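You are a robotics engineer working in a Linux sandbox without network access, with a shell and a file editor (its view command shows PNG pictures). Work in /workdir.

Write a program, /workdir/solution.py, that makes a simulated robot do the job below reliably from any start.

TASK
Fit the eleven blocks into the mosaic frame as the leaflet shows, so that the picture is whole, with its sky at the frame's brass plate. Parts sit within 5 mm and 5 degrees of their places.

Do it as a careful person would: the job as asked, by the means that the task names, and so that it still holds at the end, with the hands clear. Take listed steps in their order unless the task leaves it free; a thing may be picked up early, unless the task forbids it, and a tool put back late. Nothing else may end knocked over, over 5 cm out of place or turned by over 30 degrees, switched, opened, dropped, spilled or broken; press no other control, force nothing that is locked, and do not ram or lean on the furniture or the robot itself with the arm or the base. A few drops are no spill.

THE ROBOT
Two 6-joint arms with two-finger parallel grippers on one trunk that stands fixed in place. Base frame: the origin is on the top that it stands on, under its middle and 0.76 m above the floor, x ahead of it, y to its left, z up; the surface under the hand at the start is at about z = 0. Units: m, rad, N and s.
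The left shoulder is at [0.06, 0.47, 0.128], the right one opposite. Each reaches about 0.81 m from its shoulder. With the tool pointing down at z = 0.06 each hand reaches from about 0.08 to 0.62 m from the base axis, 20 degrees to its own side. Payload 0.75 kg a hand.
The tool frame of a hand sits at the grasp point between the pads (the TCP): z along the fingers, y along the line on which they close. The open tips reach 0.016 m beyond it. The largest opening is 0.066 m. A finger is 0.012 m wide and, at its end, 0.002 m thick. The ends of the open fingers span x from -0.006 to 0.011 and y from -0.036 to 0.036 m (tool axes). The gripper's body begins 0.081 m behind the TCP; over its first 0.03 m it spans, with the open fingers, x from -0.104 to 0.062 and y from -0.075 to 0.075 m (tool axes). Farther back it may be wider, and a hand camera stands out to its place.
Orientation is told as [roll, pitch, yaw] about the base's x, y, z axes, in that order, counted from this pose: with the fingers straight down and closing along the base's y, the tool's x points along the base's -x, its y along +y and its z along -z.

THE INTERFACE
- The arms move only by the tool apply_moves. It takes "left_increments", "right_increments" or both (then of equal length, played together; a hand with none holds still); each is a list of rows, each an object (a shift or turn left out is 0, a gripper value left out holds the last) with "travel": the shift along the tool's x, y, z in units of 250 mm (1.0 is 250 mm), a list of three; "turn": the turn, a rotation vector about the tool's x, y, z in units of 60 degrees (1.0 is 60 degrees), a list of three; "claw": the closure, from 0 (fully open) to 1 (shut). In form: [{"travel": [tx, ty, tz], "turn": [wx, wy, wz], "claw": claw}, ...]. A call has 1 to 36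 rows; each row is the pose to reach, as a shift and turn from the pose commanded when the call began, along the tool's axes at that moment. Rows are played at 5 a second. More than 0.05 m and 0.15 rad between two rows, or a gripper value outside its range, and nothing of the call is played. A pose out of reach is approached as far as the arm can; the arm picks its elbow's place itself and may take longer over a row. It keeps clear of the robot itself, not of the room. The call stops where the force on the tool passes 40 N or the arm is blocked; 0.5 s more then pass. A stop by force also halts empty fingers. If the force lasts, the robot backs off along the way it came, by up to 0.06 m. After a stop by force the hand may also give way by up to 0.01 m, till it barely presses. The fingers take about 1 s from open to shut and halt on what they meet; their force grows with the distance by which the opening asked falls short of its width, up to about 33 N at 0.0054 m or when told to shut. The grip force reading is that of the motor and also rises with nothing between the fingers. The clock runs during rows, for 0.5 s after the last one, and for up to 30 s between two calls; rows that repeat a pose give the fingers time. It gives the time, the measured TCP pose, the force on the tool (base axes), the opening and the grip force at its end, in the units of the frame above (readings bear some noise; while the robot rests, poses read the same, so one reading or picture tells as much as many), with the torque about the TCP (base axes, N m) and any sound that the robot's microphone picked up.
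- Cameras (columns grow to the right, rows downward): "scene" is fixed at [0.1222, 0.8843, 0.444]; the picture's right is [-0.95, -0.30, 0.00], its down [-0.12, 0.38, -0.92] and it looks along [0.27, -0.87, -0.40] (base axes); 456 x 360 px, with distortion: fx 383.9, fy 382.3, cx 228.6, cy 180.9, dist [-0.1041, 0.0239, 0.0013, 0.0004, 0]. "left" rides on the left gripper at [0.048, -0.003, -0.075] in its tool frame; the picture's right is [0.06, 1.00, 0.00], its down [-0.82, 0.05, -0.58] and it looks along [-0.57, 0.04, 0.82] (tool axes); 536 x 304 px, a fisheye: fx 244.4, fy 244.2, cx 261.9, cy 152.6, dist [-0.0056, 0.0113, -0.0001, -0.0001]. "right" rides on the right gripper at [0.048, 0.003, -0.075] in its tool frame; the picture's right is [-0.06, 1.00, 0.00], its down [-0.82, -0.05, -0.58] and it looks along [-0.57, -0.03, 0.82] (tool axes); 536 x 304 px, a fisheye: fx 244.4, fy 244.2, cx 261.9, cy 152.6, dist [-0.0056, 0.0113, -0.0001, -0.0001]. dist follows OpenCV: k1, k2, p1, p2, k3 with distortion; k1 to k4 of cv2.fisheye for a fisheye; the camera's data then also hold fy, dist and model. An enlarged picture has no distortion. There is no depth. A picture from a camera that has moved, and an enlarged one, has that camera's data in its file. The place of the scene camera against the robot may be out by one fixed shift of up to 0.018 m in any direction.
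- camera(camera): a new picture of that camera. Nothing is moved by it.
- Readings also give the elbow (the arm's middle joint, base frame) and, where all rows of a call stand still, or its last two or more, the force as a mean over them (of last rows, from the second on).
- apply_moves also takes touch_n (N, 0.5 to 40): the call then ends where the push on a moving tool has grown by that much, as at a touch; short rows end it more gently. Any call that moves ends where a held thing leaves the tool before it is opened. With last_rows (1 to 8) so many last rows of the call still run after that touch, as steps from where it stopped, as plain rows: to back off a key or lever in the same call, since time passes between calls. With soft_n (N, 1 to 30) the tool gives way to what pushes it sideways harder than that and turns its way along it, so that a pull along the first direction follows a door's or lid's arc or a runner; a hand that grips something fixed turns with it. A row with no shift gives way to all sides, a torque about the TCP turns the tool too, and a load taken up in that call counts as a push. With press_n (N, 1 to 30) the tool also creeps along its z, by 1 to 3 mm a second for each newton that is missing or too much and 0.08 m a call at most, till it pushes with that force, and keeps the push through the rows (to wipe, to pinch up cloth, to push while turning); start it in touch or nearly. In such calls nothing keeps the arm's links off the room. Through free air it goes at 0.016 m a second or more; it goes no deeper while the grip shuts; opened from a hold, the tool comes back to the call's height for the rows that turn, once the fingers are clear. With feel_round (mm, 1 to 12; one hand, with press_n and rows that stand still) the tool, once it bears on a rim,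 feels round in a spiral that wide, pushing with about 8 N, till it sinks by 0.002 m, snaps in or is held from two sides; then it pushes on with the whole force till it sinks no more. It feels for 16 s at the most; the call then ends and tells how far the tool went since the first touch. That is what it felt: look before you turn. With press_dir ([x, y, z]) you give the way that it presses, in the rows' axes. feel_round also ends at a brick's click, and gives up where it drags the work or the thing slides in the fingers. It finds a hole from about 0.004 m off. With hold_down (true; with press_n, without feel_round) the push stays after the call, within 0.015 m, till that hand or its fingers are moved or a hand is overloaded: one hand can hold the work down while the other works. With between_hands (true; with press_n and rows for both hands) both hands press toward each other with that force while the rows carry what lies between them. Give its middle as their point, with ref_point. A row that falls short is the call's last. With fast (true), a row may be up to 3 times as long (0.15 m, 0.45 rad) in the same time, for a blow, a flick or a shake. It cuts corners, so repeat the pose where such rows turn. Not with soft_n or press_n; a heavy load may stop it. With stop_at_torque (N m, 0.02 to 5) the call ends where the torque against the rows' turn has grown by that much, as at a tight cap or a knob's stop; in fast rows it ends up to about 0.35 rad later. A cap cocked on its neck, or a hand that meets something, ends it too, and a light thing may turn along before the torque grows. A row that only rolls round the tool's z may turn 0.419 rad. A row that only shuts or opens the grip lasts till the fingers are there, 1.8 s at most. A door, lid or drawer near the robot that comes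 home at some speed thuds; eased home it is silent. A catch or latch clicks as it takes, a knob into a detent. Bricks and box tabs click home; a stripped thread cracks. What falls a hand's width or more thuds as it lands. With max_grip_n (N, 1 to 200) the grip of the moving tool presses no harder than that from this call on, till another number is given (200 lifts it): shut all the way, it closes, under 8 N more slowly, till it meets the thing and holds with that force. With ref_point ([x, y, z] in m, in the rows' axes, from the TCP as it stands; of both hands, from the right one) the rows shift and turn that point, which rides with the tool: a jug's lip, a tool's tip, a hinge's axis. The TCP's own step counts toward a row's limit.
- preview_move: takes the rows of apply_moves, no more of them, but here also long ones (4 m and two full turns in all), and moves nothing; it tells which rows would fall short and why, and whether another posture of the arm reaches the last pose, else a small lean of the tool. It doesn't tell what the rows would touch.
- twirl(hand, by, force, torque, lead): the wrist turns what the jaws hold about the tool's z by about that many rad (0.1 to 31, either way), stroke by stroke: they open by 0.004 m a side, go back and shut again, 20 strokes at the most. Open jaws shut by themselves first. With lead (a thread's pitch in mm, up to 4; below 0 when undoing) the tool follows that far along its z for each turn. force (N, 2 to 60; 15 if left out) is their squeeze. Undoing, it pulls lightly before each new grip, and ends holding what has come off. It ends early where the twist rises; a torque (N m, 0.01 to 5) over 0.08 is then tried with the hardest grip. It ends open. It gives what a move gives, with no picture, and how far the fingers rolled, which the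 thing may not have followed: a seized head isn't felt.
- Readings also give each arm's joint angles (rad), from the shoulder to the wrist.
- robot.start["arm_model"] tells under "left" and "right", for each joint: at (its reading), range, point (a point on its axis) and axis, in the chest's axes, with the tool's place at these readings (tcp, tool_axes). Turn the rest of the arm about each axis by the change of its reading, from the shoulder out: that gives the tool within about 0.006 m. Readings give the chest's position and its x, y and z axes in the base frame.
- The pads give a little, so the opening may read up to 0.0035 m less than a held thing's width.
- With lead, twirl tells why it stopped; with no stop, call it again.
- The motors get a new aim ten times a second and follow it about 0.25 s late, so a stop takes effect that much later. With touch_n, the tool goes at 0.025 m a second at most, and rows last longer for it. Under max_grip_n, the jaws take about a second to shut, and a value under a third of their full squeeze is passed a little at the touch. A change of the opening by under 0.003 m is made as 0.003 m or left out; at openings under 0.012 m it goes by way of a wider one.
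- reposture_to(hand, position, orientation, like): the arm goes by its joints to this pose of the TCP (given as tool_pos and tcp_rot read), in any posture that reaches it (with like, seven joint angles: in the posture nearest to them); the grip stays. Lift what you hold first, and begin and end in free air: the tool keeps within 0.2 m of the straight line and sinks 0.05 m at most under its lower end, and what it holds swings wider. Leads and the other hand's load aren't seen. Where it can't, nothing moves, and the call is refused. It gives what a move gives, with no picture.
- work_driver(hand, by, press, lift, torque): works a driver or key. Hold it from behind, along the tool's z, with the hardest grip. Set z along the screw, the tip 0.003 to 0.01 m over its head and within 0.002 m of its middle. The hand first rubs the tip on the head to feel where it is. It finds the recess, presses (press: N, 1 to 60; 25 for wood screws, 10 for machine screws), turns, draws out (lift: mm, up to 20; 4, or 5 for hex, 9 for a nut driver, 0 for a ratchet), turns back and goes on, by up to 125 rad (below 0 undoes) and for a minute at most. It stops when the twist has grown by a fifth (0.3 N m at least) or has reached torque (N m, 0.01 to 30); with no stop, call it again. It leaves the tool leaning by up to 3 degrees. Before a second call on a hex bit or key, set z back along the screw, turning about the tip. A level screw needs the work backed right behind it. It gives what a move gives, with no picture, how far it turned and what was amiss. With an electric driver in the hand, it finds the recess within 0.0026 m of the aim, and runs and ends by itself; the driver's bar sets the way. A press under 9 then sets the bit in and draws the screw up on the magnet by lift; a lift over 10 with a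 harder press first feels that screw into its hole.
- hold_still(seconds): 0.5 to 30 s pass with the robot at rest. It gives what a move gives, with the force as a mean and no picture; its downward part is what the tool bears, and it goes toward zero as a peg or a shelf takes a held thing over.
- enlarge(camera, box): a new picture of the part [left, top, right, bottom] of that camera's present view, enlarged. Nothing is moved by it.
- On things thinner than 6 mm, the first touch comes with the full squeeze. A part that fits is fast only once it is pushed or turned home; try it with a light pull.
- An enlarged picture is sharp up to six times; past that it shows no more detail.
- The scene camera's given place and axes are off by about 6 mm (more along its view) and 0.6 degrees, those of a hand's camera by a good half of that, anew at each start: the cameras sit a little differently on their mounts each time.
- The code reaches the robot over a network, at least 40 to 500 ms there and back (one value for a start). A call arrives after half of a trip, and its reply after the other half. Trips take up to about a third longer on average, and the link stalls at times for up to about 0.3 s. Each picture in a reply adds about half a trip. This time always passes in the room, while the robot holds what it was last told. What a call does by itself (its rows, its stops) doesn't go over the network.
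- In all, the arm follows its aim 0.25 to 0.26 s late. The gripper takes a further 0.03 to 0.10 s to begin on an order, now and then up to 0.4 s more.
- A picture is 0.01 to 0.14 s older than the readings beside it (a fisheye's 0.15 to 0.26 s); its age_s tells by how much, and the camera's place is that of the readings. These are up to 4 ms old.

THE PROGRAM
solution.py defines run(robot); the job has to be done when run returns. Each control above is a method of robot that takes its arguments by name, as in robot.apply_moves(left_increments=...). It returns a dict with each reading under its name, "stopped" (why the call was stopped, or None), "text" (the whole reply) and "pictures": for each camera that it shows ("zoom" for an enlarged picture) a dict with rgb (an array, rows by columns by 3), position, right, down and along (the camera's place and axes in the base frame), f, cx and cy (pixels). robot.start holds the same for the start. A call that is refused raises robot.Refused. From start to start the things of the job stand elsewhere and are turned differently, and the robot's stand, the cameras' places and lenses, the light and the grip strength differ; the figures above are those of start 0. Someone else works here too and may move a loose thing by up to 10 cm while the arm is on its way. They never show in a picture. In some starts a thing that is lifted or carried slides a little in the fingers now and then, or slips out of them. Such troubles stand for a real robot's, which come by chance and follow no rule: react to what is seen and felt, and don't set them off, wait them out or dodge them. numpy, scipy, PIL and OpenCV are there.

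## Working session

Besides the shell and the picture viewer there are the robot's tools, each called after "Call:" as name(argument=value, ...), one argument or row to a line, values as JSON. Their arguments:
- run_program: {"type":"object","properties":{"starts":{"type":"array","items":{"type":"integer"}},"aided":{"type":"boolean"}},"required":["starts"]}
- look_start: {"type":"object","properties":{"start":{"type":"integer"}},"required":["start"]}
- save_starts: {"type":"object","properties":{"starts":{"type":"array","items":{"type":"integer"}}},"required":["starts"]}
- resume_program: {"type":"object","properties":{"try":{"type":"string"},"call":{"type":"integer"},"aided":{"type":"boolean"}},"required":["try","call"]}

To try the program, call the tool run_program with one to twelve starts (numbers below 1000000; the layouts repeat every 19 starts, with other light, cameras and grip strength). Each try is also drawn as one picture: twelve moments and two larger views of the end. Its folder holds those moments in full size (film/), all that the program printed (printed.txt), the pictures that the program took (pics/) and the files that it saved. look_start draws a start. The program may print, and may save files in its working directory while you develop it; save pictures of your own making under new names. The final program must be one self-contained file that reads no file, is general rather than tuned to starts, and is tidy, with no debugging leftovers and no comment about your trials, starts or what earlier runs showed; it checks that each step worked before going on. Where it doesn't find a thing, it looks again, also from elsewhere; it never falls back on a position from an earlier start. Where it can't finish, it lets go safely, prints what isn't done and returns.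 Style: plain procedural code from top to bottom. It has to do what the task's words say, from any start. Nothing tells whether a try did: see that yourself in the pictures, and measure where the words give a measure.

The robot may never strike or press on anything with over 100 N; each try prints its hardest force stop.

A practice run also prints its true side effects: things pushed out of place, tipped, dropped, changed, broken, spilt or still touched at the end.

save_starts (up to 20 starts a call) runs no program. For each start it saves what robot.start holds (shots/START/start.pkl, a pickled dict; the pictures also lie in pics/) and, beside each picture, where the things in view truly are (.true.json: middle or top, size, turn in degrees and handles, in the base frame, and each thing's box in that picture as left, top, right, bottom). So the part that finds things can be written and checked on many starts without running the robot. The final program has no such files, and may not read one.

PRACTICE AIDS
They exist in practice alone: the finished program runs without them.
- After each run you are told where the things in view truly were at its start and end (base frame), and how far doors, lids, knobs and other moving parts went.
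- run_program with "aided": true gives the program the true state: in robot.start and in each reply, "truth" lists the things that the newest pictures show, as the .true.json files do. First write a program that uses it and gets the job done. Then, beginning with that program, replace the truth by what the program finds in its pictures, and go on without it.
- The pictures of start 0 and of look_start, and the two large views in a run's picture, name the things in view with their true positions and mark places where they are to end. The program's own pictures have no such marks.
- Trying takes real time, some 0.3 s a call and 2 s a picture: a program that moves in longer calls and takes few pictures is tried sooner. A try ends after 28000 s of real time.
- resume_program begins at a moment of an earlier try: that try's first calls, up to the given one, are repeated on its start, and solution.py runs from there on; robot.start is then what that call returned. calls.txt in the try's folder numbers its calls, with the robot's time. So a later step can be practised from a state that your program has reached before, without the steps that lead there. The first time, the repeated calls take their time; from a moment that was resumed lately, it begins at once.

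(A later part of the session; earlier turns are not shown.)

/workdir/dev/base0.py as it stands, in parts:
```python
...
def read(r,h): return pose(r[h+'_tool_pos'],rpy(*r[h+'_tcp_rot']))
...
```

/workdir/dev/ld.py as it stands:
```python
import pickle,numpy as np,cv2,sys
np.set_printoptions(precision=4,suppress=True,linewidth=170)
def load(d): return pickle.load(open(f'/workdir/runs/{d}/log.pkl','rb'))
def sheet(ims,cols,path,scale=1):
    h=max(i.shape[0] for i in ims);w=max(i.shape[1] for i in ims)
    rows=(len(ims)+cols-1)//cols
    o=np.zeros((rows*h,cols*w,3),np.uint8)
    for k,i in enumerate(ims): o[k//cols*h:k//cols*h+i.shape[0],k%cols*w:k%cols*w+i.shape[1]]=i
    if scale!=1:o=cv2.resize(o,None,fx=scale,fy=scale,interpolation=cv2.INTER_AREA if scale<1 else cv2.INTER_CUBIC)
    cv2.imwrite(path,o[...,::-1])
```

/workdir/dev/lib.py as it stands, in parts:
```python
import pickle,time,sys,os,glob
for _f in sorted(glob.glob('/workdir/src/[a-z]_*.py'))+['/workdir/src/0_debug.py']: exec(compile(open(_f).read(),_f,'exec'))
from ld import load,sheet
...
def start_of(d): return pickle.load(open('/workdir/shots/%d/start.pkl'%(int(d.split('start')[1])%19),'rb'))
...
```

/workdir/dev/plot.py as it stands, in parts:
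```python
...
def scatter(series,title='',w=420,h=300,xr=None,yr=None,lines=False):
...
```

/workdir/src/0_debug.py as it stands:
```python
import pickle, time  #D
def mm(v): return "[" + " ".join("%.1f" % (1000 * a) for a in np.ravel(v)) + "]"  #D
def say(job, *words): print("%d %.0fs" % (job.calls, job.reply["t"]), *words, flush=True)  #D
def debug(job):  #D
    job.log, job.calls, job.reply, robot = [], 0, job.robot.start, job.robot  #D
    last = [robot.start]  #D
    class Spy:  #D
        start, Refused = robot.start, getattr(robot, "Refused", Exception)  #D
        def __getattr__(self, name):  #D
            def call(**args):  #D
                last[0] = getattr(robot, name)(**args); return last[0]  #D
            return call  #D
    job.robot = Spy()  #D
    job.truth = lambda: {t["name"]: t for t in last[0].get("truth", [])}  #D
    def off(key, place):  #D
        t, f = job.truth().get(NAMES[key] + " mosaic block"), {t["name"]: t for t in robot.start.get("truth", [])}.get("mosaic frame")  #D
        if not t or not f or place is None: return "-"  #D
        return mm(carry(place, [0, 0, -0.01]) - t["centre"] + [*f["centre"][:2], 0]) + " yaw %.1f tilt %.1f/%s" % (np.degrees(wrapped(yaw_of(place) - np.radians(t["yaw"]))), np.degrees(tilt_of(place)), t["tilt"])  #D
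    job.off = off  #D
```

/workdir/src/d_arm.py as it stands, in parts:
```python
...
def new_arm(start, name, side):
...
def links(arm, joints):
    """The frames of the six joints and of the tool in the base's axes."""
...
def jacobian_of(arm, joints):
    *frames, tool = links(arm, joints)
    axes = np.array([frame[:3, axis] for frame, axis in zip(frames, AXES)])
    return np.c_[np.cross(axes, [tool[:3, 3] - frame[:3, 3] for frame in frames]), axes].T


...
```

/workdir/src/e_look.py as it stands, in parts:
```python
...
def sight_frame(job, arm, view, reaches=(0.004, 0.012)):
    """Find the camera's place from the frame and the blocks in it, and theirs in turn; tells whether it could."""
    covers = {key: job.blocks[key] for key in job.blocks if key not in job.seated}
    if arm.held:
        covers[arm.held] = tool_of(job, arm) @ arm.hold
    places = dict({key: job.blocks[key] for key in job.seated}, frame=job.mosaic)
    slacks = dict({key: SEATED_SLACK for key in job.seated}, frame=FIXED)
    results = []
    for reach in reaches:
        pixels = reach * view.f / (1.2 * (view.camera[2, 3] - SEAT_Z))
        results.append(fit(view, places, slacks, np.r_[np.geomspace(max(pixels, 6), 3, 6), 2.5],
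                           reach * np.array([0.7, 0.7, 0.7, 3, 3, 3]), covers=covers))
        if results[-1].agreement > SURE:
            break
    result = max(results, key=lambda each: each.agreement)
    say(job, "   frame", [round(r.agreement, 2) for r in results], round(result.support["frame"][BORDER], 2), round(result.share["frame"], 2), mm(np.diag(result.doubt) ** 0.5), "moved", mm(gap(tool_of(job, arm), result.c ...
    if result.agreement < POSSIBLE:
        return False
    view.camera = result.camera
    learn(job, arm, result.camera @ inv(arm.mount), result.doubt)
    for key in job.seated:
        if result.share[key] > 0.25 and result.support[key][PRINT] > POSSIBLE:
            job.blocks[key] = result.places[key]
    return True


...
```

Call:
run_program(
  starts=[0,8,2],
  aided=true,
)

```text
start 0: the program ran to its end; ended at 319 s after 198 calls; force stops 0; side effects: none; picture: runs/016_start0/film.png
truly, at the start (base frame, m): square mosaic block middle [0.257, -0.454, 0.01], turned -144.0 degrees; short mosaic block middle [0.407, -0.367, 0.019], turned -175.0 degrees; middling mosaic block middle [0.408, -0.27, 0.019], turned 92.0 degrees; corner mosaic block middle [0.209, -0.289, 0.015], turned -18.0 degrees; hook mosaic block middle [0.311, -0.197, 0.019], turned -89.0 degrees; tee mosaic block middle [0.408, 0.185, 0.019], turned 89.0 degrees; notched mosaic block middle [0.292, 0.273, 0.019], turned -88.0 degrees; thick mosaic block middle [0.408, -0.185, 0.019], turned 91.0 degrees; long mosaic block middle [0.303, 0.411, 0.018], turned 78.0 degrees; zigzag mosaic block middle [0.292, 0.185, 0.019], turned -92.0 degrees; boot mosaic block middle [0.408, 0.273, 0.019], turned 90.0 degrees; drying box door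 middle [0.501, -0.226, 0.127], turned to 0.0 degrees (shut 0.0, open 110.0); mosaic leaflet middle [0.555, 0.18, 0.143], turned -90.0 degrees; mosaic frame middle [0.35, 0.0, 0.021], turned -90.0 degrees; mosaic work board middle [0.35, 0.0, 0.008], turned -90.0 degrees; paint cup middle [0.42, 0.45, 0.03], turned -90.0 degrees
truly, at the end (base frame, m): square mosaic block middle [0.405, 0.071, 0.031], turned -90.0 degrees; short mosaic block middle [0.407, 0.03, 0.031], turned -90.0 degrees; middling mosaic block middle [0.408, -0.27, 0.019], turned 92.0 degrees; corner mosaic block middle [0.209, -0.289, 0.015], turned -18.0 degrees; hook mosaic block middle [0.311, -0.197, 0.019], turned -89.0 degrees; tee mosaic block middle [0.408, 0.185, 0.019], turned 89.0 degrees; notched mosaic block middle [0.292, 0.273, 0.019], turned -88.0 degrees; thick mosaic block middle [0.408, -0.185, 0.019], turned 91.0 degrees; long mosaic block middle [0.303, 0.411, 0.018], turned 78.0 degrees; zigzag mosaic block middle [0.292, 0.185, 0.019], turned -92.0 degrees; boot mosaic block middle [0.408, 0.273, 0.019], turned 90.0 degrees; drying box plug middle [0.42, -0.598, 0.16], turned 180.0 degrees; drying box knob middle [0.494, -0.404, 0.08], turned to -35.0 degrees (shut -35.0, open 35.0); paint cup middle [0.42, 0.45, 0.03], turned -90.0 degrees; drying box door middle [0.501, -0.226, 0.127], turned to 0.0 degrees (shut 0.0, open 110.0); glue bowl middle [0.42, 0.565, 0.021], turned -90.0 degrees
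truly, parts that move: drying box door turns from 0 (shut) to 110 (open) degrees: 0 at the start, 0 to 0 on the way, 0 at the end; drying box knob turns from -35 (shut) to 35 (open) degrees: -35 at the start, -35 to -35 on the way, -35 at the end
, -3.9, -0.7]
181 292s       inch [0.5 0.7 0.1 2.4 -0.8 -0.5] step [0.0 0.0 0.0 0.0 -3.9 0.0] [-7.1, -8.9, -1.2]
182 293s       inch [-0.5 -0.5 0.1 -2.1 5.1 3.1] step [0.0 0.0 -0.0 0.0 3.0 -1.9] [0.9, 0.6, 1.7]
183 294s       inch [-0.7 0.3 0.0 -0.9 4.4 3.5] step [0.0 0.0 -0.0 3.7 0.0 -4.4] [0.2, 0.7, 0.9]
184 295s       inch [-0.5 -0.6 -4.0 -7.0 8.7 -4.5] step [0.0 7.0 0.0 0.0 0.0 5.0] [0.0, -2.2, 0.7]
185 296s       inch [0.3 0.4 -3.2 -3.2 4.8 1.1] step [0.0 5.8 0.0 0.0 -4.8 0.0] [-10.1, -12.2, -1.5]
186 297s       inch [-1.3 -1.3 -3.2 -9.2 10.3 2.4] step [0.0 4.8 0.0 0.0 6.0 0.0] [1.8, 2.1, 2.8]
188 298s    load h 0.81 width 0.054 slid [0.0 0.0 -0.0 3.6 -2.5 0.3] off [0.1 -0.3 1.3] yaw -0.5 tilt 0.9/1
188 298s    frame [np.float64(0.72)] 0.85 0.28 [0.4 0.5 0.3 2.7 2.9 1.6] moved [0.2 -0.1 -0.1 0.6 1.1 -0.1]
188 298s    NOW [4.4 -0.8 1.2 -13.5 -8.6 -8.4] off [0.3 -0.3 1.2] yaw -0.5 tilt 0.9/1
188 298s       inch [2.4 6.4 -0.2 8.5 -13.6 8.4] step [0.0 4.1 -0.0 12.9 -30.2 -17.5] [-6.2, -7.2, 2.9]
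189 300s       inch [1.8 -0.5 -0.4 -15.1 -1.9 -1.0] step [0.0 -0.0 0.0 -8.4 -3.1 3.4] [-0.2, -0.4, 6.4]
190 301s       inch [1.8 -0.5 -0.3 -15.1 -0.9 -0.7] step [0.0 0.0 -0.0 -8.3 -3.1 3.3] [-1.0, -3.0, 4.8]
192 303s       inch [-1.5 0.2 12.1 1.6 8.5 -1.3] step [0.0 -20.9 -0.0 5.6 14.9 7.6] [-1.5, -1.9, 1.3]
196 307s    frame [np.float64(0.79)] 0.93 0.42 [0.5 0.5 0.3 2.8 2.7 1.4] moved [-0.3 0.2 -0.2 -2.3 -0.1 -1.1]
196 307s   sight h 0.82 moved [1.1 -0.9 0.3 40.4 104.5 -6.3] off [-1.2 -0.1 0.8] yaw -0.4 tilt 6.8/0
196 307s SEAT h [-1.3 0.8 0.7 -105.5 55.5 -6.4] [-1.5 4.3 2.9 -2.9]
196 307s SETBACK the short block cannot be gripped
196 307s SEAT h [-1.3 0.8 0.7 -105.5 55.5 -6.4] [-1.5 4.3 2.9 -2.9]
196 307s SETBACK the short block cannot be gripped
196 307s SEAT h [-1.3 0.8 0.7 -105.5 55.5 -6.4] [-1.5 4.3 2.9 -2.9]
196 307s SETBACK the short block cannot be gripped
196 307s SEAT h [-1.3 0.8 0.7 -105.5 55.5 -6.4] [-1.5 4.3 2.9 -2.9]
196 307s SETBACK the short block cannot be gripped
196 307s SEAT h [-1.3 0.8 0.7 -105.5 55.5 -6.4] [-1.5 4.3 2.9 -2.9]
196 307s SETBACK the short block cannot be gripped
196 307s SEAT h [-1.3 0.8 0.7 -105.5 55.5 -6.4] [-1.5 4.3 2.9 -2.9]
196 307s SETBACK the short block cannot be gripped
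196 307s SEAT h [-1.3 0.8 0.7 -105.5 55.5 -6.4] [-1.5 4.3 2.9 -2.9]
196 307s SETBACK the short block cannot be gripped
196 307s SEAT h [-1.3 0.8 0.7 -105.5 55.5 -6.4] [-1.5 4.3 2.9 -2.9]
196 307s SETBACK the short block cannot be gripped
198 319s END S

start 8: the program ran to its end; ended at 1089 s after 857 calls; force stops 0; side effects: none; picture: runs/016_start8/film.png
truly, at the start (base frame, m): square mosaic block middle [0.239, -0.463, 0.017], turned 147.0 degrees; short mosaic block middle [0.387, -0.437, 0.019], turned 156.0 degrees; middling mosaic block middle [0.358, -0.32, 0.019], turned 92.0 degrees; corner mosaic block middle [0.197, -0.318, 0.019], turned 139.0 degrees; hook mosaic block middle [0.242, -0.235, 0.019], turned -89.0 degrees; tee mosaic block middle [0.358, 0.135, 0.019], turned 89.0 degrees; notched mosaic block middle [0.223, 0.234, 0.019], turned 16.0 degrees; thick mosaic block middle [0.358, -0.235, 0.019], turned 91.0 degrees; long mosaic block middle [0.269, 0.375, 0.016], turned 84.0 degrees; zigzag mosaic block middle [0.242, 0.135, 0.019], turned -92.0 degrees; boot mosaic block middle [0.363, 0.271, 0.019], turned 124.0 degrees; drying box door middle [0.451, -0.276, 0.127], turned to 0.0 degrees (shut 0.0, open 110.0); mosaic leaflet middle [0.505, 0.13, 0.143], turned -90.0 degrees; mosaic frame middle [0.3, -0.05, 0.021], turned -90.0 degrees; mosaic work board middle [0.3, -0.05, 0.008], turned -90.0 degrees; press screw middle [0.67, 0.119, 0.203], turned to 0.0 degrees (shut 0.0, open 1620.0)
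truly, at the end (base frame, m): square mosaic block middle [0.357, 0.022, 0.031], turned -90.0 degrees; short mosaic block middle [0.357, -0.019, 0.031], turned -90.0 degrees; middling mosaic block middle [0.343, -0.048, 0.031], turned -89.0 degrees; corner mosaic block middle [0.357, -0.09, 0.031], turned -90.0 degrees; hook mosaic block middle [0.343, -0.119, 0.031], turned -90.0 degrees; tee mosaic block middle [0.287, 0.022, 0.031], turned -89.0 degrees; notched mosaic block middle [0.288, -0.006, 0.031], turned -90.0 degrees; thick mosaic block middle [0.288, -0.092, 0.031], turned -90.0 degrees; long mosaic block middle [0.23, -0.006, 0.031], turned -90.0 degrees; zigzag mosaic block middle [0.258, -0.063, 0.031], turned -90.0 degrees; boot mosaic block middle [0.363, 0.272, 0.019], turned 124.0 degrees; paint cup middle [0.37, 0.4, 0.03], turned -90.0 degrees; drying box knob middle [0.444, -0.454, 0.08], turned to -35.0 degrees (shut -35.0, open 35.0); drying box door middle [0.451, -0.276, 0.127], turned to 0.0 degrees (shut 0.0, open 110.0); glue bowl middle [0.37, 0.515, 0.021], turned -90.0 degrees; bead jar lid middle [0.52, 0.41, 0.087], turned -90.0 degrees
truly, parts that move: drying box door turns from 0 (shut) to 110 (open) degrees: 0 at the start, 0 to 0 on the way, 0 at the end; press screw turns from 0 (shut) to 1620 (open) degrees: 0 at the start, 0 to 0 on the way, 0 at the end; drying box knob turns from -35 (shut) to 35 (open) degrees: -35 at the start, -35 to -35 on the way, -35 at the end
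 13.8 -0.6] step [0.0 6.4 0.0 0.0 0.0 0.0] [-4.4, 11.0, 5.7]
843 1056s       inch [-0.2 0.8 -3.0 9.7 13.8 -2.6] step [0.0 6.5 0.0 0.0 0.0 2.6] [-3.5, 10.2, 4.8]
844 1057s       inch [-0.3 1.0 -3.0 9.7 13.8 -2.7] step [0.0 6.1 0.0 0.0 2.0 2.5] [-3.5, 9.1, 5.0]
845 1058s       inch [-0.2 0.8 -3.0 6.7 13.7 2.3] step [0.0 6.4 0.0 0.0 0.0 -2.3] [-3.0, 9.3, 4.6]
846 1059s       inch [-0.3 0.8 -3.0 4.7 13.8 1.2] step [0.0 6.5 0.0 0.0 0.0 -1.1] [-3.1, 10.3, 5.5]
848 1060s    load L 0.61 width 0.0262 slid [0.1 0.0 0.0 8.5 -12.8 -2.6] off [-0.2 -1.7 1.0] yaw 0.1 tilt 1.3/0
848 1060s    frame [np.float64(0.85)] 0.8 0.03 [0.6 0.7 0.4 4.4 4.0 4.5] moved [-0.2 -0.2 -0.2 -2.0 -3.0 3.5]
848 1060s    NOW [0.8 -0.1 8.8 21.4 11.3 5.1] off [-0.3 -1.9 0.8] yaw 0.3 tilt 1.4/0
848 1060s       inch [0.1 1.8 -0.3 -11.1 21.6 -5.1] step [12.5 0.0 0.0 -25.5 6.4 25.4] [-2.9, 10.5, 6.1]
849 1062s       inch [-0.7 2.5 -1.0 -5.2 1.8 -2.1] step [0.0 -0.0 0.0 0.0 10.8 1.8] [1.9, -6.1, 3.6]
850 1063s       inch [-0.8 1.5 -1.5 -8.2 -2.3 -2.0] step [0.0 2.5 0.0 -0.0 5.6 2.6] [-1.5, 4.7, -1.1]
852 1065s       inch [1.5 0.7 12.0 0.0 0.0 2.0] step [3.3 -23.5 0.0 0.0 11.9 0.0] [1.5, -5.8, 2.0]
856 1069s    frame [np.float64(0.79)] 0.96 0.07 [0.7 0.7 0.4 3.9 3.7 3.0] moved [0.1 -1.3 -0.4 7.2 -2.5 -1.7]
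856 1069s   sight L 0.62 moved [-0.5 -0.1 -6.7 131.2 -19.3 -16.6] off [0.4 -1.3 3.5] yaw -0.8 tilt 8.3/0
856 1069s SEAT L [0.7 0.2 3.3 16.3 143.3 -13.1] [11.5 11.1 -4.8 -4.4]
856 1069s SETBACK the long block cannot be gripped
856 1069s SEAT L [0.7 0.2 3.3 16.3 143.3 -13.1] [11.5 11.1 -4.8 -4.4]
856 1069s SETBACK the long block cannot be gripped
856 1069s SEAT L [0.7 0.2 3.3 16.3 143.3 -13.1] [11.5 11.1 -4.8 -4.4]
856 1069s SETBACK the long block cannot be gripped
856 1069s SEAT L [0.7 0.2 3.3 16.3 143.3 -13.1] [11.5 11.1 -4.8 -4.4]
856 1069s SETBACK the long block cannot be gripped
856 1069s SEAT L [0.7 0.2 3.3 16.3 143.3 -13.1] [11.5 11.1 -4.8 -4.4]
856 1069s SETBACK the long block cannot be gripped
856 1069s SEAT L [0.7 0.2 3.3 16.3 143.3 -13.1] [11.5 11.1 -4.8 -4.4]
856 1069s SETBACK the long block cannot be gripped
856 1069s SEAT L [0.7 0.2 3.3 16.3 143.3 -13.1] [11.5 11.1 -4.8 -4.4]
856 1069s SETBACK the long block cannot be gripped
856 1069s SEAT L [0.7 0.2 3.3 16.3 143.3 -13.1] [11.5 11.1 -4.8 -4.4]
856 1069s SETBACK the long block cannot be gripped
856 1069s SEAT L [0.7 0.2 3.3 16.3 143.3 -13.1] [11.5 11.1 -4.8 -4.4]
856 1069s SETBACK the long block cannot be gripped
857 1089s END ShmcTkNPZ

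start 2: the program ran to its end; ended at 751 s after 566 calls; force stops 0; side effects: none; picture: runs/016_start2/film.png
truly, at the start (base frame, m): square mosaic block middle [0.289, -0.426, 0.019], turned -66.0 degrees; short mosaic block middle [0.409, -0.42, 0.019], turned 73.0 degrees; middling mosaic block middle [0.398, -0.349, 0.019], turned 65.0 degrees; corner mosaic block middle [0.21, -0.325, 0.016], turned -163.0 degrees; hook mosaic block middle [0.295, -0.208, 0.019], turned 93.0 degrees; tee mosaic block middle [0.408, 0.135, 0.019], turned 89.0 degrees; notched mosaic block middle [0.292, 0.223, 0.019], turned -88.0 degrees; thick mosaic block middle [0.408, -0.235, 0.019], turned 91.0 degrees; long mosaic block middle [0.315, 0.3, 0.019], turned 1.0 degrees; zigzag mosaic block middle [0.292, 0.135, 0.019], turned -92.0 degrees; boot mosaic block middle [0.408, 0.223, 0.019], turned 90.0 degrees; drying box door middle [0.501, -0.276, 0.127], turned to 0.0 degrees (shut 0.0, open 110.0); mosaic leaflet middle [0.555, 0.13, 0.143], turned -90.0 degrees; mosaic frame middle [0.35, -0.05, 0.021], turned -90.0 degrees; mosaic work board middle [0.35, -0.05, 0.008], turned -90.0 degrees; drying box knob middle [0.494, -0.454, 0.08], turned to -35.0 degrees (shut -35.0, open 35.0)
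truly, at the end (base frame, m): square mosaic block middle [0.407, 0.022, 0.031], turned -90.0 degrees; short mosaic block middle [0.407, -0.02, 0.031], turned -90.0 degrees; middling mosaic block middle [0.393, -0.049, 0.031], turned -89.0 degrees; corner mosaic block middle [0.407, -0.091, 0.031], turned -89.0 degrees; hook mosaic block middle [0.393, -0.119, 0.031], turned -90.0 degrees; tee mosaic block middle [0.332, 0.021, 0.031], turned -90.0 degrees; notched mosaic block middle [0.332, -0.008, 0.031], turned -90.0 degrees; thick mosaic block middle [0.408, -0.235, 0.019], turned 91.0 degrees; long mosaic block middle [0.315, 0.3, 0.019], turned 1.0 degrees; zigzag mosaic block middle [0.292, 0.135, 0.019], turned -92.0 degrees; boot mosaic block middle [0.408, 0.223, 0.019], turned 90.0 degrees; paint cup middle [0.42, 0.4, 0.03], turned -90.0 degrees; drying box knob middle [0.494, -0.454, 0.08], turned to -35.0 degrees (shut -35.0, open 35.0); drying box door middle [0.501, -0.276, 0.127], turned to 0.0 degrees (shut 0.0, open 110.0); glue bowl middle [0.42, 0.515, 0.021], turned -90.0 degrees; drying box plug middle [0.42, -0.648, 0.16], turned 180.0 degrees
truly, parts that move: drying box door turns from 0 (shut) to 110 (open) degrees: 0 at the start, 0 to 0 on the way, 0 at the end; drying box knob turns from -35 (shut) to 35 (open) degrees: -35 at the start, -35 to -35 on the way, -35 at the end
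0.85 0.02 [0.7 0.9 0.5 4.7 3.3 5.2] moved [0.6 0.1 -0.1 0.0 3.7 2.2]
554 723s    NOW [1.6 -4.4 12.0 3.5 10.8 35.4] off [-1.4 -1.7 1.0] yaw 1.0 tilt 0.6/1
554 723s   rise [10.5]
554 723s       inch [0.7 -0.7 -0.0 -14.1 1.6 -2.7] step [0.0 -0.0 0.0 1.7 -4.4 0.0] [-0.1, 5.3, 1.2]
555 724s       inch [-0.3 1.0 -3.0 -4.0 8.4 0.5] step [0.0 5.3 0.0 -0.0 2.0 -2.2] [1.2, -0.9, 2.0]
557 725s    load N 0.9 width 0.0264 slid [-0.0 -0.0 0.0 -0.1 -0.2 -0.1] off [-0.9 -1.7 1.0] yaw 1.0 tilt 0.6/1
557 725s    frame [np.float64(0.77)] 0.83 0.02 [0.7 0.8 0.5 4.5 3.2 5.4] moved [-0.2 -0.3 -0.0 1.5 -0.1 1.8]
557 725s    NOW [2.8 -4.1 9.0 4.8 10.3 37.5] off [-1.1 -1.9 1.0] yaw 1.1 tilt 0.7/1
557 725s       inch [4.0 5.4 1.5 -10.4 4.7 -37.5] step [14.7 -31.6 51.2 -10.8 -39.9 46.0] [0.8, -1.4, 1.9]
558 727s       inch [4.9 4.5 0.4 6.6 0.5 7.9] step [11.4 -0.0 0.0 0.0 6.7 5.2] [6.8, -17.3, -0.9]
559 728s       inch [5.0 4.4 0.4 6.5 -0.9 12.9] step [11.6 0.0 0.0 0.0 6.2 0.0] [0.3, -1.8, -3.1]
561 730s       inch [1.2 2.0 9.8 8.8 1.7 2.3] step [0.0 -17.4 -0.0 7.1 14.7 4.2] [3.5, -10.5, -1.3]
565 734s    frame [np.float64(0.79)] 0.85 0.1 [0.5 0.5 0.3 2.2 2.2 3.0] moved [0.3 -0.1 -0.2 -1.1 -5.9 -4.8]
565 734s   sight N 0.89 moved [-0.3 -0.4 1.1 18.1 4.5 16.8] off [-1.1 -1.7 0.9] yaw 0.3 tilt 0.7/0
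565 734s SEAT N [1.8 -5.1 0.9 -5.4 11.6 5.9] [1.0 1.1 0.8 0.9 1.3 1.4 0.8 0.3]
565 734s SETBACK the notched block cannot be gripped
565 734s SEAT N [1.8 -5.1 0.9 -5.4 11.6 5.9] [1.0 1.1 0.8 0.9 1.3 1.4 0.8 0.3]
565 734s SETBACK the notched block cannot be gripped
565 734s SEAT N [1.8 -5.1 0.9 -5.4 11.6 5.9] [1.0 1.1 0.8 0.9 1.3 1.4 0.8 0.3]
565 734s SETBACK the notched block cannot be gripped
565 734s SEAT N [1.8 -5.1 0.9 -5.4 11.6 5.9] [1.0 1.1 0.8 0.9 1.3 1.4 0.8 0.3]
565 734s SETBACK the notched block cannot be gripped
565 734s SEAT N [1.8 -5.1 0.9 -5.4 11.6 5.9] [1.0 1.1 0.8 0.9 1.3 1.4 0.8 0.3]
565 734s SETBACK the notched block cannot be gripped
565 734s SEAT N [1.8 -5.1 0.9 -5.4 11.6 5.9] [1.0 1.1 0.8 0.9 1.3 1.4 0.8 0.3]
565 734s SETBACK the notched block cannot be gripped
565 734s SEAT N [1.8 -5.1 0.9 -5.4 11.6 5.9] [1.0 1.1 0.8 0.9 1.3 1.4 0.8 0.3]
565 734s SETBACK the notched block cannot be gripped
565 734s SEAT N [1.8 -5.1 0.9 -5.4 11.6 5.9] [1.0 1.1 0.8 0.9 1.3 1.4 0.8 0.3]
565 734s SETBACK the notched block cannot be gripped
565 734s SEAT N [1.8 -5.1 0.9 -5.4 11.6 5.9] [1.0 1.1 0.8 0.9 1.3 1.4 0.8 0.3]
565 734s SETBACK the notched block cannot be gripped
566 751s END ShmcTk
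```

```bash
cd /workdir; python - <<'E'
s=open('src/0_debug.py').read()
s=s.replace('def say(job, *words): print("%d %.0fs" % (job.calls, job.reply["t"]), *words, flush=True)  #D','''def say(job, *words):  #D
    if not hasattr(job, "log"): return print(*words)  #D
    with open("say.txt", "a") as out: print("%d %.0fs" % (job.calls, job.reply["t"]), *words, file=out)  #D
    if words[0] in ("SETBACK", "END") and words != getattr(job, "said", None): job.said = tuple(map(str, words)); print(job.calls, *words)  #D''').replace('words != getattr','tuple(map(str, words)) != getattr')
open('src/0_debug.py','w').write(s)
s=open('src/e_look.py').read()
s=s.replace('[round(r.agreement, 2) for r in results]','*["%.2f" % r.agreement for r in results]')
open('src/e_look.py','w').write(s)
E
sed -n '/calibrated/p' runs/016_start*/printed.txt | cut -c1-150; awk '$1>=420 && $1<=566' runs/016_start2/printed.txt | cut -c1-140 | sed 's/np.float64//' | grep -v "SETBACK\|load" | head -130
```

```text
12 26s calibrated left [-23.8 7.9 -9.9 52.0 -75.5 -50.4] [365.8 -1.2 -0.1 -0.1 0.1 3.9]
23 54s calibrated right [-5.6 2.3 -3.2 -16.8 2.0 -48.6] [356.4 -5.1 -0.1 -0.1 0.2 -14.2]
12 26s calibrated left [-4.7 2.9 -4.3 36.7 38.6 -37.6] [346.8 -48.2 -0.1 -0.1 -0.0 0.8]
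29 62s calibrated right [15.3 -1.7 -0.6 -10.6 -9.1 45.6] [348.8 -48.4 -0.2 -0.1 0.0 4.4]
8 15s calibrated left [-7.5 -3.3 1.0 27.9 14.8 -13.5] [297.6 -47.9 -0.1 -0.1 0.0 2.6]
15 30s calibrated right [3.1 9.5 -10.1 -5.7 35.8 -27.6] [296.2 -49.4 -0.2 -0.0 0.0 0.5]
420 563s    frame [(0.84)] 0.92 0.06 [0.7 0.7 0.8 4.7 4.7 2.5] moved [-0.5 -0.3 -0.8 1.6 -7.2 1.4]
420 563s    NOW [1.8 -4.1 24.0 20.3 -19.5 -0.9] off [-1.3 -1.6 2.0] yaw -0.1 tilt 1.6/2
420 563s   entry [0.0 -1.3 1.8] room [3.7]
420 563s       inch [2.6 1.3 -0.0 12.9 16.6 2.7] step [8.7 18.6 -32.7 -7.6 33.9 7.3] [2.8, -5.6, -0.7]
421 565s       inch [3.7 0.9 -0.0 0.8 0.6 7.0] step [6.9 0.0 0.0 0.0 -4.3 0.0] [-6.6, 9.8, -1.4]
422 566s       inch [3.1 0.6 -0.0 -0.1 2.7 7.0] step [5.6 -0.0 0.0 0.0 -4.2 -1.9] [0.5, -0.6, -0.2]
423 567s       inch [2.2 0.2 -0.0 -2.0 4.1 2.0] step [5.7 0.0 0.0 -4.6 -3.4 4.4] [-3.2, 5.5, -0.7]
424 568s       inch [2.4 1.3 -0.0 3.0 3.7 4.0] step [5.2 0.0 0.0 0.0 0.0 0.0] [0.9, -1.1, 1.5]
425 569s       inch [2.4 1.3 -0.0 3.1 3.8 4.0] step [5.2 0.0 0.0 0.0 0.0 0.0] [2.6, -3.3, 2.0]
426 570s       inch [2.4 1.2 -0.0 3.5 4.0 4.1] step [5.1 0.0 0.0 0.0 0.0 0.0] [1.4, -2.6, 1.2]
427 571s       inch [2.4 1.1 -0.0 3.6 4.1 4.1] step [5.0 0.0 0.0 0.0 0.0 0.0] [2.4, -2.5, 0.7]
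428 572s       inch [2.4 1.1 -0.0 3.8 4.2 4.1] step [5.0 0.0 0.0 0.0 0.0 0.0] [2.9, -4.1, 0.7]
429 573s       inch [1.0 0.8 -0.0 7.1 4.8 4.2] step [0.0 0.0 0.0 5.2 1.6 -6.0] [3.3, -5.9, 1.9]
430 574s       inch [0.6 1.1 -4.0 11.7 11.2 4.3] step [3.6 8.0 0.0 -3.5 0.0 0.0] [2.8, -5.0, 0.8]
431 575s       inch [0.7 0.9 -3.3 14.9 6.1 5.3] step [0.0 6.5 0.0 4.8 0.0 -7.2] [1.4, -1.5, 3.6]
433 576s    frame [(0.82)] 0.92 0.06 [0.7 0.6 0.7 4.5 4.2 2.3] moved [0.2 0.6 -0.5 -1.4 -3.6 -0.5]
433 576s    NOW [-1.1 -1.5 16.1 8.7 -3.5 -2.3] off [-0.6 -0.8 2.1] yaw -0.1 tilt 0.5/1
433 576s   rise [1.0]
433 576s       inch [0.3 -3.0 -0.0 -6.2 2.4 2.2] step [0.0 -0.0 -0.0 -6.2 -11.5 0.0] [1.1, -1.4, 2.3]
434 578s       inch [-0.1 1.1 -0.0 11.7 4.7 1.5] step [0.0 0.0 -0.0 2.4 4.7 -2.3] [3.3, -4.2, 1.6]
435 579s       inch [-0.1 0.7 -0.0 10.3 5.2 1.5] step [0.0 -0.0 -0.0 1.3 3.3 -2.1] [3.7, -5.4, 1.2]
436 580s       inch [0.2 0.6 -0.0 10.3 5.2 1.5] step [0.0 0.0 -0.0 2.1 2.3 -2.3] [3.5, -5.3, 1.8]
437 581s       inch [-0.1 1.1 -4.0 16.9 9.5 1.5] step [0.0 7.9 -0.0 2.2 1.8 -2.5] [3.7, -4.0, 0.2]
438 582s       inch [0.2 0.5 -4.0 13.8 7.9 1.6] step [0.0 7.3 -0.0 1.8 0.0 -3.0] [-3.9, 7.3, -0.6]
439 583s       inch [-0.1 0.5 -3.9 14.1 10.2 1.9] step [0.0 7.5 0.0 0.0 0.0 -2.4] [-0.9, 1.8, 1.9]
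441 584s    frame [(0.82)] 0.91 0.05 [0.7 0.5 0.5 3.9 3.5 2.2] moved [-0.0 0.2 -0.4 -1.2 -4.3 -1.4]
441 584s    NOW [-0.0 -2.6 1.1 1.3 2.6 -1.9] off [-0.7 -1.0 1.1] yaw -0.1 tilt 0.2/0
441 584s       inch [2.1 1.5 -0.1 -2.6 1.3 1.9] step [5.0 0.0 0.0 0.0 0.0 3.5] [-3.4, 5.5, 2.1]
442 585s       inch [2.0 1.5 -0.3 -3.7 2.9 3.8] step [4.9 0.0 0.0 0.0 0.0 1.5] [-1.8, 2.7, 1.0]
443 586s       inch [2.3 1.1 -0.5 -5.8 1.0 3.8] step [4.8 0.0 0.0 0.0 0.0 0.0] [-6.8, 9.9, -2.5]
445 588s       inch [-0.8 0.1 12.2 2.2 4.9 0.2] step [0.0 -23.0 0.0 -2.8 14.4 0.0] [2.1, -3.3, 1.7]
449 592s    frame [(0.76)] 0.93 0.14 [0.7 0.7 0.7 4.2 4.4 2.3] moved [-0.5 -0.4 1.0 0.2 16.7 3.9]
449 592s   sight T 0.85 moved [-1.5 -0.3 1.5 -0.4 18.9 8.1] off [-2.4 -0.9 2.1] yaw 0.2 tilt 1.1/0
449 592s SEAT T [-0.1 -4.2 2.1 -17.9 5.3 4.3] [1.5 3.0 2.8 2.3 2.2 1.7 1.8 1.3]
449 592s plan k right cost 2.7 at [-14.0 28.0 -8.5] width 0.027 yaw 180 pitch 0 stage [-60.0 -180.0 29.0 0.0 0.0 1570.8]
452 601s   sight k 0.87 moved [0.5 3.0 -0.4 -15.8 8.1 14.0] off [0.0 0.8 0.5] yaw 0.4 tilt 0.4/0
454 604s   sight k 0.92 moved [0.2 0.2 0.1 3.5 6.4 -0.2] off [0.2 1.0 0.6] yaw 0.4 tilt 0.0/0
454 604s       inch [-1.5 -1.4 -3.9 2.3 9.3 1.0] step [-4.9 11.2 0.0 10.5 3.1 -12.0] [2.1, 1.2, 3.3]
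455 605s       inch [1.3 1.5 1.1 13.4 -9.9 -2.3] step [0.0 -3.6 -0.0 -0.0 -8.0 2.1] [-3.9, -4.4, 0.3]
456 606s       inch [0.1 0.5 0.5 9.6 -3.3 -2.3] step [0.0 -2.0 -0.0 1.8 -1.8 1.2] [3.2, 2.6, -2.7]
457 607s       inch [0.4 0.1 -8.1 7.8 -5.6 2.6] step [0.0 11.3 18.0 -1.2 -38.8 -1.9] [1.1, 0.2, -4.2]
458 608s       inch [-1.6 -2.4 -5.7 -1.3 3.4 -4.7] step [0.0 16.3 -0.0 -1.4 3.1 5.1] [1.5, 1.7, 4.8]
459 609s       inch [-0.9 0.4 0.4 19.9 -8.4 2.5] step [0.0 -14.0 17.6 5.3 -24.4 -5.7] [-4.1, -5.5, -0.3]
460 610s       inch [-2.1 -1.6 -0.8 2.6 2.7 2.2] step [0.0 -0.0 -0.0 3.6 10.2 -4.7] [5.5, 6.3, -2.3]
461 611s       inch [0.6 0.2 -0.9 12.2 -10.3 -1.6] step [0.0 -0.0 -0.0 -1.7 -4.1 2.2] [-0.4, -0.4, -3.5]
462 612s   at grip [-0.2 0.7 1.5 -8.7 7.8 0.7]
468 618s       inch [0.1 0.1 -3.7 6.1 -5.3 -4.2] step [0.0 11.5 0.0 0.0 -11.0 5.7] [1.2, 0.9, 3.7]
469 619s       inch [-0.3 -0.2 -3.1 5.8 -5.4 2.9] step [0.0 -0.0 13.9 -0.0 -22.8 -3.4] [-4.3, -3.7, 1.5]
471 622s       inch [-0.0 0.1 12.0 0.0 -0.0 -0.0] step [0.0 -37.8 0.0 0.0 20.7 0.0] [2.7, 1.5, 0.8]
475 626s   sight k 0.9 moved [1.1 0.7 0.9 -0.3 -2.2 -0.1] off [0.8 0.6 0.7] yaw 0.2 tilt 0.2/0
475 626s plan k right cost 0.62 at [14.0 -21.0 -8.5] width 0.027 yaw -90 pitch 0 stage None
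477 632s   sight k 0.83 moved [-1.3 -1.4 0.3 -5.2 12.4 -2.4] off [-0.6 -0.8 1.0] yaw 0.1 tilt 0.6/0
479 633s   sight k 0.87 moved [0.2 0.0 -0.2 13.9 2.4 0.8] off [-0.5 -0.7 0.8] yaw 0.1 tilt 0.9/0
479 633s       inch [-1.0 0.3 -3.0 13.6 2.9 -0.7] step [-4.3 7.7 -0.0 13.6 -2.6 -11.4] [1.2, 1.5, 3.7]
480 635s       inch [0.2 0.5 1.0 14.4 -10.8 -1.6] step [0.0 -3.5 0.0 1.1 -2.6 0.0] [-4.5, -3.7, 0.7]
481 636s       inch [-0.6 -0.6 -0.5 9.6 -12.1 -3.4] step [0.0 0.0 0.0 0.0 0.0 1.9] [-1.2, 0.1, -5.3]
482 637s       inch [-0.8 -0.2 -9.4 9.7 -14.0 -3.4] step [0.0 -0.0 35.7 2.2 -58.1 2.0] [-2.8, -2.5, -4.0]
483 638s       inch [-1.3 -0.7 -6.2 -6.6 3.9 3.5] step [0.0 16.8 -0.0 1.7 -2.3 -5.0] [4.1, 3.8, 2.5]
484 639s       inch [0.2 0.6 0.7 6.1 -9.5 3.2] step [0.0 -2.3 0.0 1.1 -2.4 -4.1] [-4.4, -3.5, 1.2]
485 640s       inch [-0.3 0.1 0.3 4.1 -7.6 -0.8] step [0.0 0.0 0.0 0.0 0.0 0.0] [-1.2, -0.5, -4.2]
485 640s   at grip [0.3 -0.1 -0.3 -3.9 7.6 0.8]
491 650s    frame [(0.69), np.float64(0.67)] 0.83 0.14 [0.8 0.8 0.5 4.9 3.8 2.0] moved [-1.6 -0.2 0.6 -1.3 -5.9 0.7]
491 650s    NOW [-0.9 0.6 34.2 0.5 1.1 -0.4] off [-0.4 -0.1 1.2] yaw -0.0 tilt 0.1/1
491 650s   entry [2.9 2.7 -6.8] room [3.0]
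491 650s       inch [2.7 -3.2 -8.9 7.1 -6.8 -6.4] step [-8.7 0.0 32.2 0.0 -43.4 -2.2] [-6.1, -7.2, -1.8]
492 652s       inch [-1.4 -0.1 -2.7 -5.1 3.9 1.8] step [0.0 5.3 0.0 3.5 2.4 -4.3] [1.4, 1.7, 2.6]
493 653s       inch [1.0 0.2 2.1 1.8 -9.8 -7.1] step [0.0 -4.2 -0.0 -2.7 -2.6 7.0] [-6.1, -5.3, -1.1]
494 654s       inch [0.4 0.5 2.0 2.6 -8.8 -2.1] step [0.0 -4.0 0.0 0.0 -1.8 1.3] [2.9, 4.0, -2.9]
496 655s    frame [(0.71)] 0.96 0.12 [0.7 0.6 0.4 4.5 3.0 2.0] moved [-0.1 0.4 0.3 -4.5 -2.7 -0.6]
496 655s    NOW [2.8 5.0 23.6 -0.7 0.2 -7.3] off [-1.0 -0.8 1.6] yaw 0.6 tilt 0.0/1
496 655s   entry [2.8 2.8 -6.6] room [3.0]
496 655s       inch [-1.7 0.5 0.2 5.7 -6.1 0.7] step [3.5 0.0 0.0 0.0 2.2 4.1] [2.1, 2.6, -4.2]
497 656s       inch [0.7 -0.7 -4.0 1.1 -1.4 0.4] step [0.0 8.3 0.0 -3.9 -3.9 2.9] [-3.3, -2.6, -2.6]
499 657s    frame [(0.68), np.float64(0.68)] 0.74 0.14 [0.9 0.6 0.4 4.8 3.4 2.0] moved [-0.5 -0.1 0.2 -0.5 -2.3 0.9]
499 657s    NOW [4.2 4.0 16.1 -3.5 -18.0 -5.7] off [-0.9 0.0 1.1] yaw -0.3 tilt 1.0/1
499 657s   rise [1.0]
499 657s       inch [-4.3 6.0 0.4 27.8 -12.3 5.8] step [10.7 0.0 0.0 10.1 -7.3 2.0] [-4.2, -5.7, 0.9]
500 658s       inch [0.5 0.4 0.3 19.4 -12.9 1.0] step [0.0 0.0 0.0 0.0 -3.5 0.0] [-5.1, -6.8, -0.4]
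501 660s       inch [-0.4 -0.8 0.3 14.0 -8.0 -1.1] step [0.0 -0.0 -0.0 0.0 2.7 3.4] [-4.0, -4.4, 1.9]
502 661s       inch [-0.4 -0.7 0.3 15.8 -7.7 -1.1] step [0.0 -0.0 0.0 0.0 2.7 3.1] [-1.1, -0.7, 1.2]
503 662s       inch [-0.4 -0.7 0.3 15.6 -7.6 -1.1] step [0.0 -0.0 0.0 0.0 2.8 3.1] [-1.8, -1.7, 0.8]
504 663s       inch [-0.4 -0.7 0.3 15.6 -7.6 -1.1] step [0.0 -0.0 0.0 0.0 2.8 3.1] [-0.8, -1.5, 0.5]
505 664s       inch [-0.3 -0.8 0.3 14.5 -9.4 -1.1] step [0.0 -0.0 -0.0 0.0 2.8 3.5] [-1.2, -1.7, -1.0]
506 665s       inch [0.6 0.9 0.2 20.2 -13.8 6.0] step [0.0 0.0 -0.0 0.0 -5.1 -5.0] [-3.9, -4.1, 0.1]
507 666s       inch [-0.4 -0.8 -4.0 11.9 -4.2 -1.1] step [0.0 7.5 0.0 0.0 0.0 3.1] [-3.2, -3.1, -0.5]
508 667s       inch [-0.5 -0.8 -4.1 10.8 -3.2 -1.1] step [0.0 7.9 0.0 0.0 0.0 2.8] [-1.2, -1.5, 3.8]
509 668s       inch [-0.5 -1.1 -4.2 9.7 -4.1 -1.1] step [0.0 8.2 0.0 0.0 0.0 4.5] [-1.0, -0.9, 4.9]
510 669s       inch [0.2 -1.0 -4.5 10.5 -4.1 2.8] step [0.0 9.0 0.0 -3.7 -1.9 0.0] [-5.1, -5.6, 0.2]
512 670s    frame [(0.76)] 0.71 0.16 [0.8 0.4 0.3 3.2 2.9 1.9] moved [0.2 -0.3 -0.8 5.2 1.8 0.2]
512 670s    NOW [0.1 0.2 1.8 21.1 -13.7 1.1] off [-1.0 0.0 0.8] yaw 0.1 tilt 1.4/1
512 670s       inch [1.3 -1.4 -0.8 13.3 21.3 -1.1] step [-16.4 -0.0 0.0 26.8 0.0 -25.8] [-1.5, -1.0, 3.2]
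513 671s       inch [3.3 -2.0 -0.4 -4.1 2.9 -7.1] step [-7.8 0.0 0.0 0.0 -2.9 0.0] [-7.0, -5.8, -0.8]
514 672s       inch [3.1 -2.4 -0.3 -6.2 2.9 -2.1] step [-8.4 0.0 0.0 0.0 0.0 -7.4] [-1.4, 1.4, 4.1]
516 676s       inch [-0.0 0.1 12.0 0.0 -0.0 -0.0] step [0.0 -25.5 0.0 0.0 12.9 0.0] [-0.9, -1.6, -0.5]
520 680s    frame [(0.66), np.float64(0.65)] 0.77 0.25 [0.8 0.7 0.4 3.7 3.4 2.2] moved [0.1 0.1 0.2 1.6 1.5 -1.2]
520 680s   sight k 0.85 moved [2.1 -0.0 0.8 0.4 -11.4 0.5] off [-0.6 -0.4 0.9] yaw 0.4 tilt 0.8/0
520 680s SEAT k [-0.6 0.3 0.9 12.4 4.3 7.7] [1.6 1.2 1.1 0.4 0.3 1.3]
520 680s plan N left cost 1.54 at [14.0 -0.0 -7.5] width 0.027 yaw 90 pitch -15 stage None
524 692s   sight N 0.91 moved [2.1 1.1 0.8 -1.4 12.6 3.5] off [0.8 0.0 0.3] yaw 0.3 tilt 0.4/0
526 694s   sight N 0.95 moved [-0.3 0.1 0.7 -0.6 1.0 0.4] off [0.5 0.1 1.1] yaw 0.4 tilt 0.4/0
526 694s       inch [1.6 -0.5 -2.5 -0.9 -3.3 2.6] step [0.0 8.8 -0.0 9.1 -8.7 -11.4] [-1.1, 0.8, 2.4]
527 695s       inch [1.0 -0.1 0.2 -3.4 -2.4 0.8] step [0.0 0.0 0.0 5.2 -2.3 -6.0] [-2.9, 2.8, 1.4]
528 696s       inch [-0.8 0.8 -0.2 1.3 5.1 -2.8] step [0.0 0.0 0.0 -3.2 4.6 4.3] [1.1, -0.9, 0.8]
529 697s       inch [1.4 0.9 -8.5 0.3 4.8 2.0] step [6.7 25.2 0.0 0.0 -13.8 -3.9] [-1.2, 1.4, -0.1]
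530 698s       inch [1.1 2.4 -4.6 -1.5 3.9 -0.9] step [10.0 12.4 0.0 -6.5 -3.9 8.8] [-1.0, 1.3, 2.8]
531 699s       inch [-0.6 2.4 -1.5 3.5 -3.0 -1.4] step [0.0 3.9 0.0 3.5 8.1 -4.2] [0.2, -0.6, 2.8]
532 700s       inch [0.1 1.7 -0.2 -3.2 -5.9 -3.2] step [0.0 -0.0 0.0 5.0 5.5 -5.0] [-2.2, 1.9, 1.1]
533 702s       inch [-0.6 0.4 -0.3 -10.1 -2.6 -5.0] step [0.0 0.0 0.0 -2.7 0.0 0.0] [-2.2, 4.0, 0.2]
534 702s   at grip [-0.3 -1.3 0.4 5.2 4.4 7.8]
539 709s    frame [(0.81)] 0.91 0.04 [0.7 0.8 0.5 4.2 3.8 3.8] moved [-0.2 -1.3 -0.4 6.5 4.1 4.4]
539 709s    NOW [0.9 -4.2 30.9 -15.6 12.5 0.6] off [-1.1 -1.1 0.9] yaw 0.0 tilt 1.1/0
539 709s   entry [1.9 -3.7 33.1] room [0.7]
539 709s       inch [0.8 -1.6 -6.0 -20.1 -19.7 32.6] step [0.0 10.8 -0.0 4.0 -11.7 -39.7] [-5.8, 14.3, -2.2]
540 710s       inch [0.8 -0.0 0.7 -15.2 -17.7 3.4] step [0.0 -0.0 -0.0 4.2 -1.9 -7.5] [-1.4, 6.5, 1.1]
541 711s       inch [1.1 0.6 0.5 -15.2 -14.6 3.4] step [0.0 -0.0 0.0 6.2 0.0 -7.6] [-4.8, 13.2, -2.5]
542 712s       inch [1.0 0.8 0.4 -15.2 -12.5 3.4] step [0.0 -0.0 0.0 6.2 0.0 -7.4] [-5.6, 12.3, -3.2]
544 713s    frame [(0.83)] 0.89 0.04 [0.7 0.8 0.5 4.1 3.4 4.3] moved [0.3 -0.6 0.4 2.7 2.7 2.2]
544 713s    NOW [3.9 -4.4 25.2 -8.3 11.2 36.5] off [-1.3 -2.0 1.2] yaw 1.1 tilt 0.8/0
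544 713s   entry [2.0 -3.8 32.7] room [0.7]
544 713s       inch [0.9 1.2 -0.1 -19.2 -12.6 -3.9] step [0.0 -0.0 -0.0 5.7 2.9 2.2] [-1.2, 2.6, -0.4]
545 714s       inch [0.8 0.4 -0.1 -24.7 -12.6 -0.1] step [0.0 -0.0 -0.0 4.2 0.0 -2.3] [-2.7, 7.4, -1.8]
546 716s       inch [0.5 0.4 -0.1 -26.1 -7.5 -1.4] step [0.0 0.0 0.0 2.7 0.0 0.0] [-0.1, 1.9, 0.7]
547 717s       inch [0.5 0.4 -0.1 -25.9 -7.5 -1.4] step [0.0 0.0 0.0 2.6 0.0 0.0] [-4.8, 9.0, -0.5]
548 718s       inch [0.5 0.5 -0.1 -26.1 -7.5 -1.4] step [0.0 0.0 0.0 2.8 0.0 0.0] [-5.3, 11.8, -1.7]
549 719s       inch [0.5 0.6 -0.1 -26.2 -7.6 -1.4] step [0.0 0.0 0.0 3.0 0.0 0.0] [-4.7, 10.6, -1.5]
550 720s       inch [0.4 0.7 -0.1 -26.2 -7.6 -1.4] step [0.0 0.0 -0.0 2.7 1.9 0.0] [-3.9, 9.8, -1.6]
551 721s       inch [0.0 0.8 -4.0 -21.8 -4.7 -0.9] step [0.0 -22.4 54.8 4.4 -52.7 -13.4] [-2.5, 5.5, -1.0]
552 722s       inch [0.2 0.8 -2.9 4.6 9.6 4.0] step [0.0 5.9 -0.0 2.0 0.0 -3.8] [7.7, -16.7, -1.9]
554 723s    frame [(0.77)] 0.85 0.02 [0.7 0.9 0.5 4.7 3.3 5.2] moved [0.6 0.1 -0.1 0.0 3.7 2.2]
554 723s    NOW [1.6 -4.4 12.0 3.5 10.8 35.4] off [-1.4 -1.7 1.0] yaw 1.0 tilt 0.6/1
```

```bash
cd /workdir/dev; cat > f7.py <<'E'
from lib import *
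from plot import *
ims=[]
r='016_start8'
arms={h:new_arm(start_of(r),h,s) for h,s in (('left',1),('right',-1))}
L=[e for e in load(r) if e['tag']=='move']
T=np.array([-(jacobian_of(arms[e['hand']],e['joints']).T@np.r_[e['force'],0,0,0]) for e in L]);U=np.array([e['command']-e['joints'] for e in L])*1e3
P=np.array([links(arms[e['hand']],e['command'])[-1][:3,3] for e in L]);d=np.r_[1,np.linalg.norm(np.diff(P,axis=0),axis=1)]*1e3
Q=np.array([e['joints'] for e in L])*1e3
for j in (0,1,2):
    dq=np.r_[99,np.diff(Q[:,j])];m=(np.abs(dq)<1.0)&(d<30)
    dU,dT=np.r_[0,np.diff(U[:,j])],np.r_[0,np.diff(T[:,j])]
    k=(dU[m]@dT[m])/(dU[m]@dU[m]);print(j,'kp',k*1e3,m.sum())
    n=T[:,j]/k-U[:,j];n-=np.median(n)
    ims.append(scatter([(U[:,j],T[:,j])],'torque vs cmd-q %d'%j,540,300,xr=(-45,20) if j else (-15,15)))
    ims.append(scatter([(np.arange(120),n[300:420]),(np.arange(120),np.log10(d[300:420]+.01)*2)],'noise, log dist',540,300,lines=True))
    ims.append(scatter([(np.log10(d+.01)[1:],np.diff(n))],'noise change vs log dist',540,300))
    for lo,hi in ((0,.1),(.1,1),(1,3),(3,8),(8,20),(20,60),(60,1000)):
        m=(d>=lo)&(d<hi);m[0]=False;i=np.nonzero(m)[0]
        print('  ',lo,hi,len(i),'sd %.2f'%n[i].std(),'ar %.2f'%(n[i]@n[i-1]/(n[i-1]@n[i-1])),'sd change %.2f'%(n[i]-n[i-1]).std())
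sheet(ims,3,'../v/a.png')
E
python f7.py
```

```text
0 kp 60.30486756710199 451
   0 0.1 67 sd 4.98 ar 0.37 sd change 5.65
   0.1 1 137 sd 5.49 ar 0.04 sd change 7.64
   1 3 125 sd 5.50 ar 0.33 sd change 6.30
   3 8 159 sd 4.74 ar 0.07 sd change 6.81
   8 20 88 sd 5.05 ar 0.17 sd change 6.63
   20 60 76 sd 4.79 ar -0.09 sd change 6.96
   60 1000 45 sd 5.85 ar -0.11 sd change 8.34
1 kp 41.588974211718586 326
   0 0.1 67 sd 21.56 ar 0.60 sd change 18.64
   0.1 1 137 sd 23.47 ar 0.48 sd change 23.95
   1 3 125 sd 20.94 ar 0.13 sd change 28.25
   3 8 159 sd 25.18 ar 0.22 sd change 31.84
   8 20 88 sd 27.24 ar 0.18 sd change 32.82
   20 60 76 sd 29.10 ar 0.10 sd change 39.71
   60 1000 45 sd 20.73 ar 0.34 sd change 27.85
2 kp 232.26681318639083 312
   0 0.1 67 sd 6.81 ar 0.57 sd change 6.08
   0.1 1 137 sd 6.64 ar 0.59 sd change 6.02
   1 3 125 sd 7.61 ar 0.54 sd change 7.40
   3 8 159 sd 7.22 ar 0.38 sd change 8.02
   8 20 88 sd 7.83 ar 0.33 sd change 8.84
   20 60 76 sd 6.25 ar 0.33 sd change 8.24
   60 1000 45 sd 5.55 ar 0.19 sd change 7.22
```

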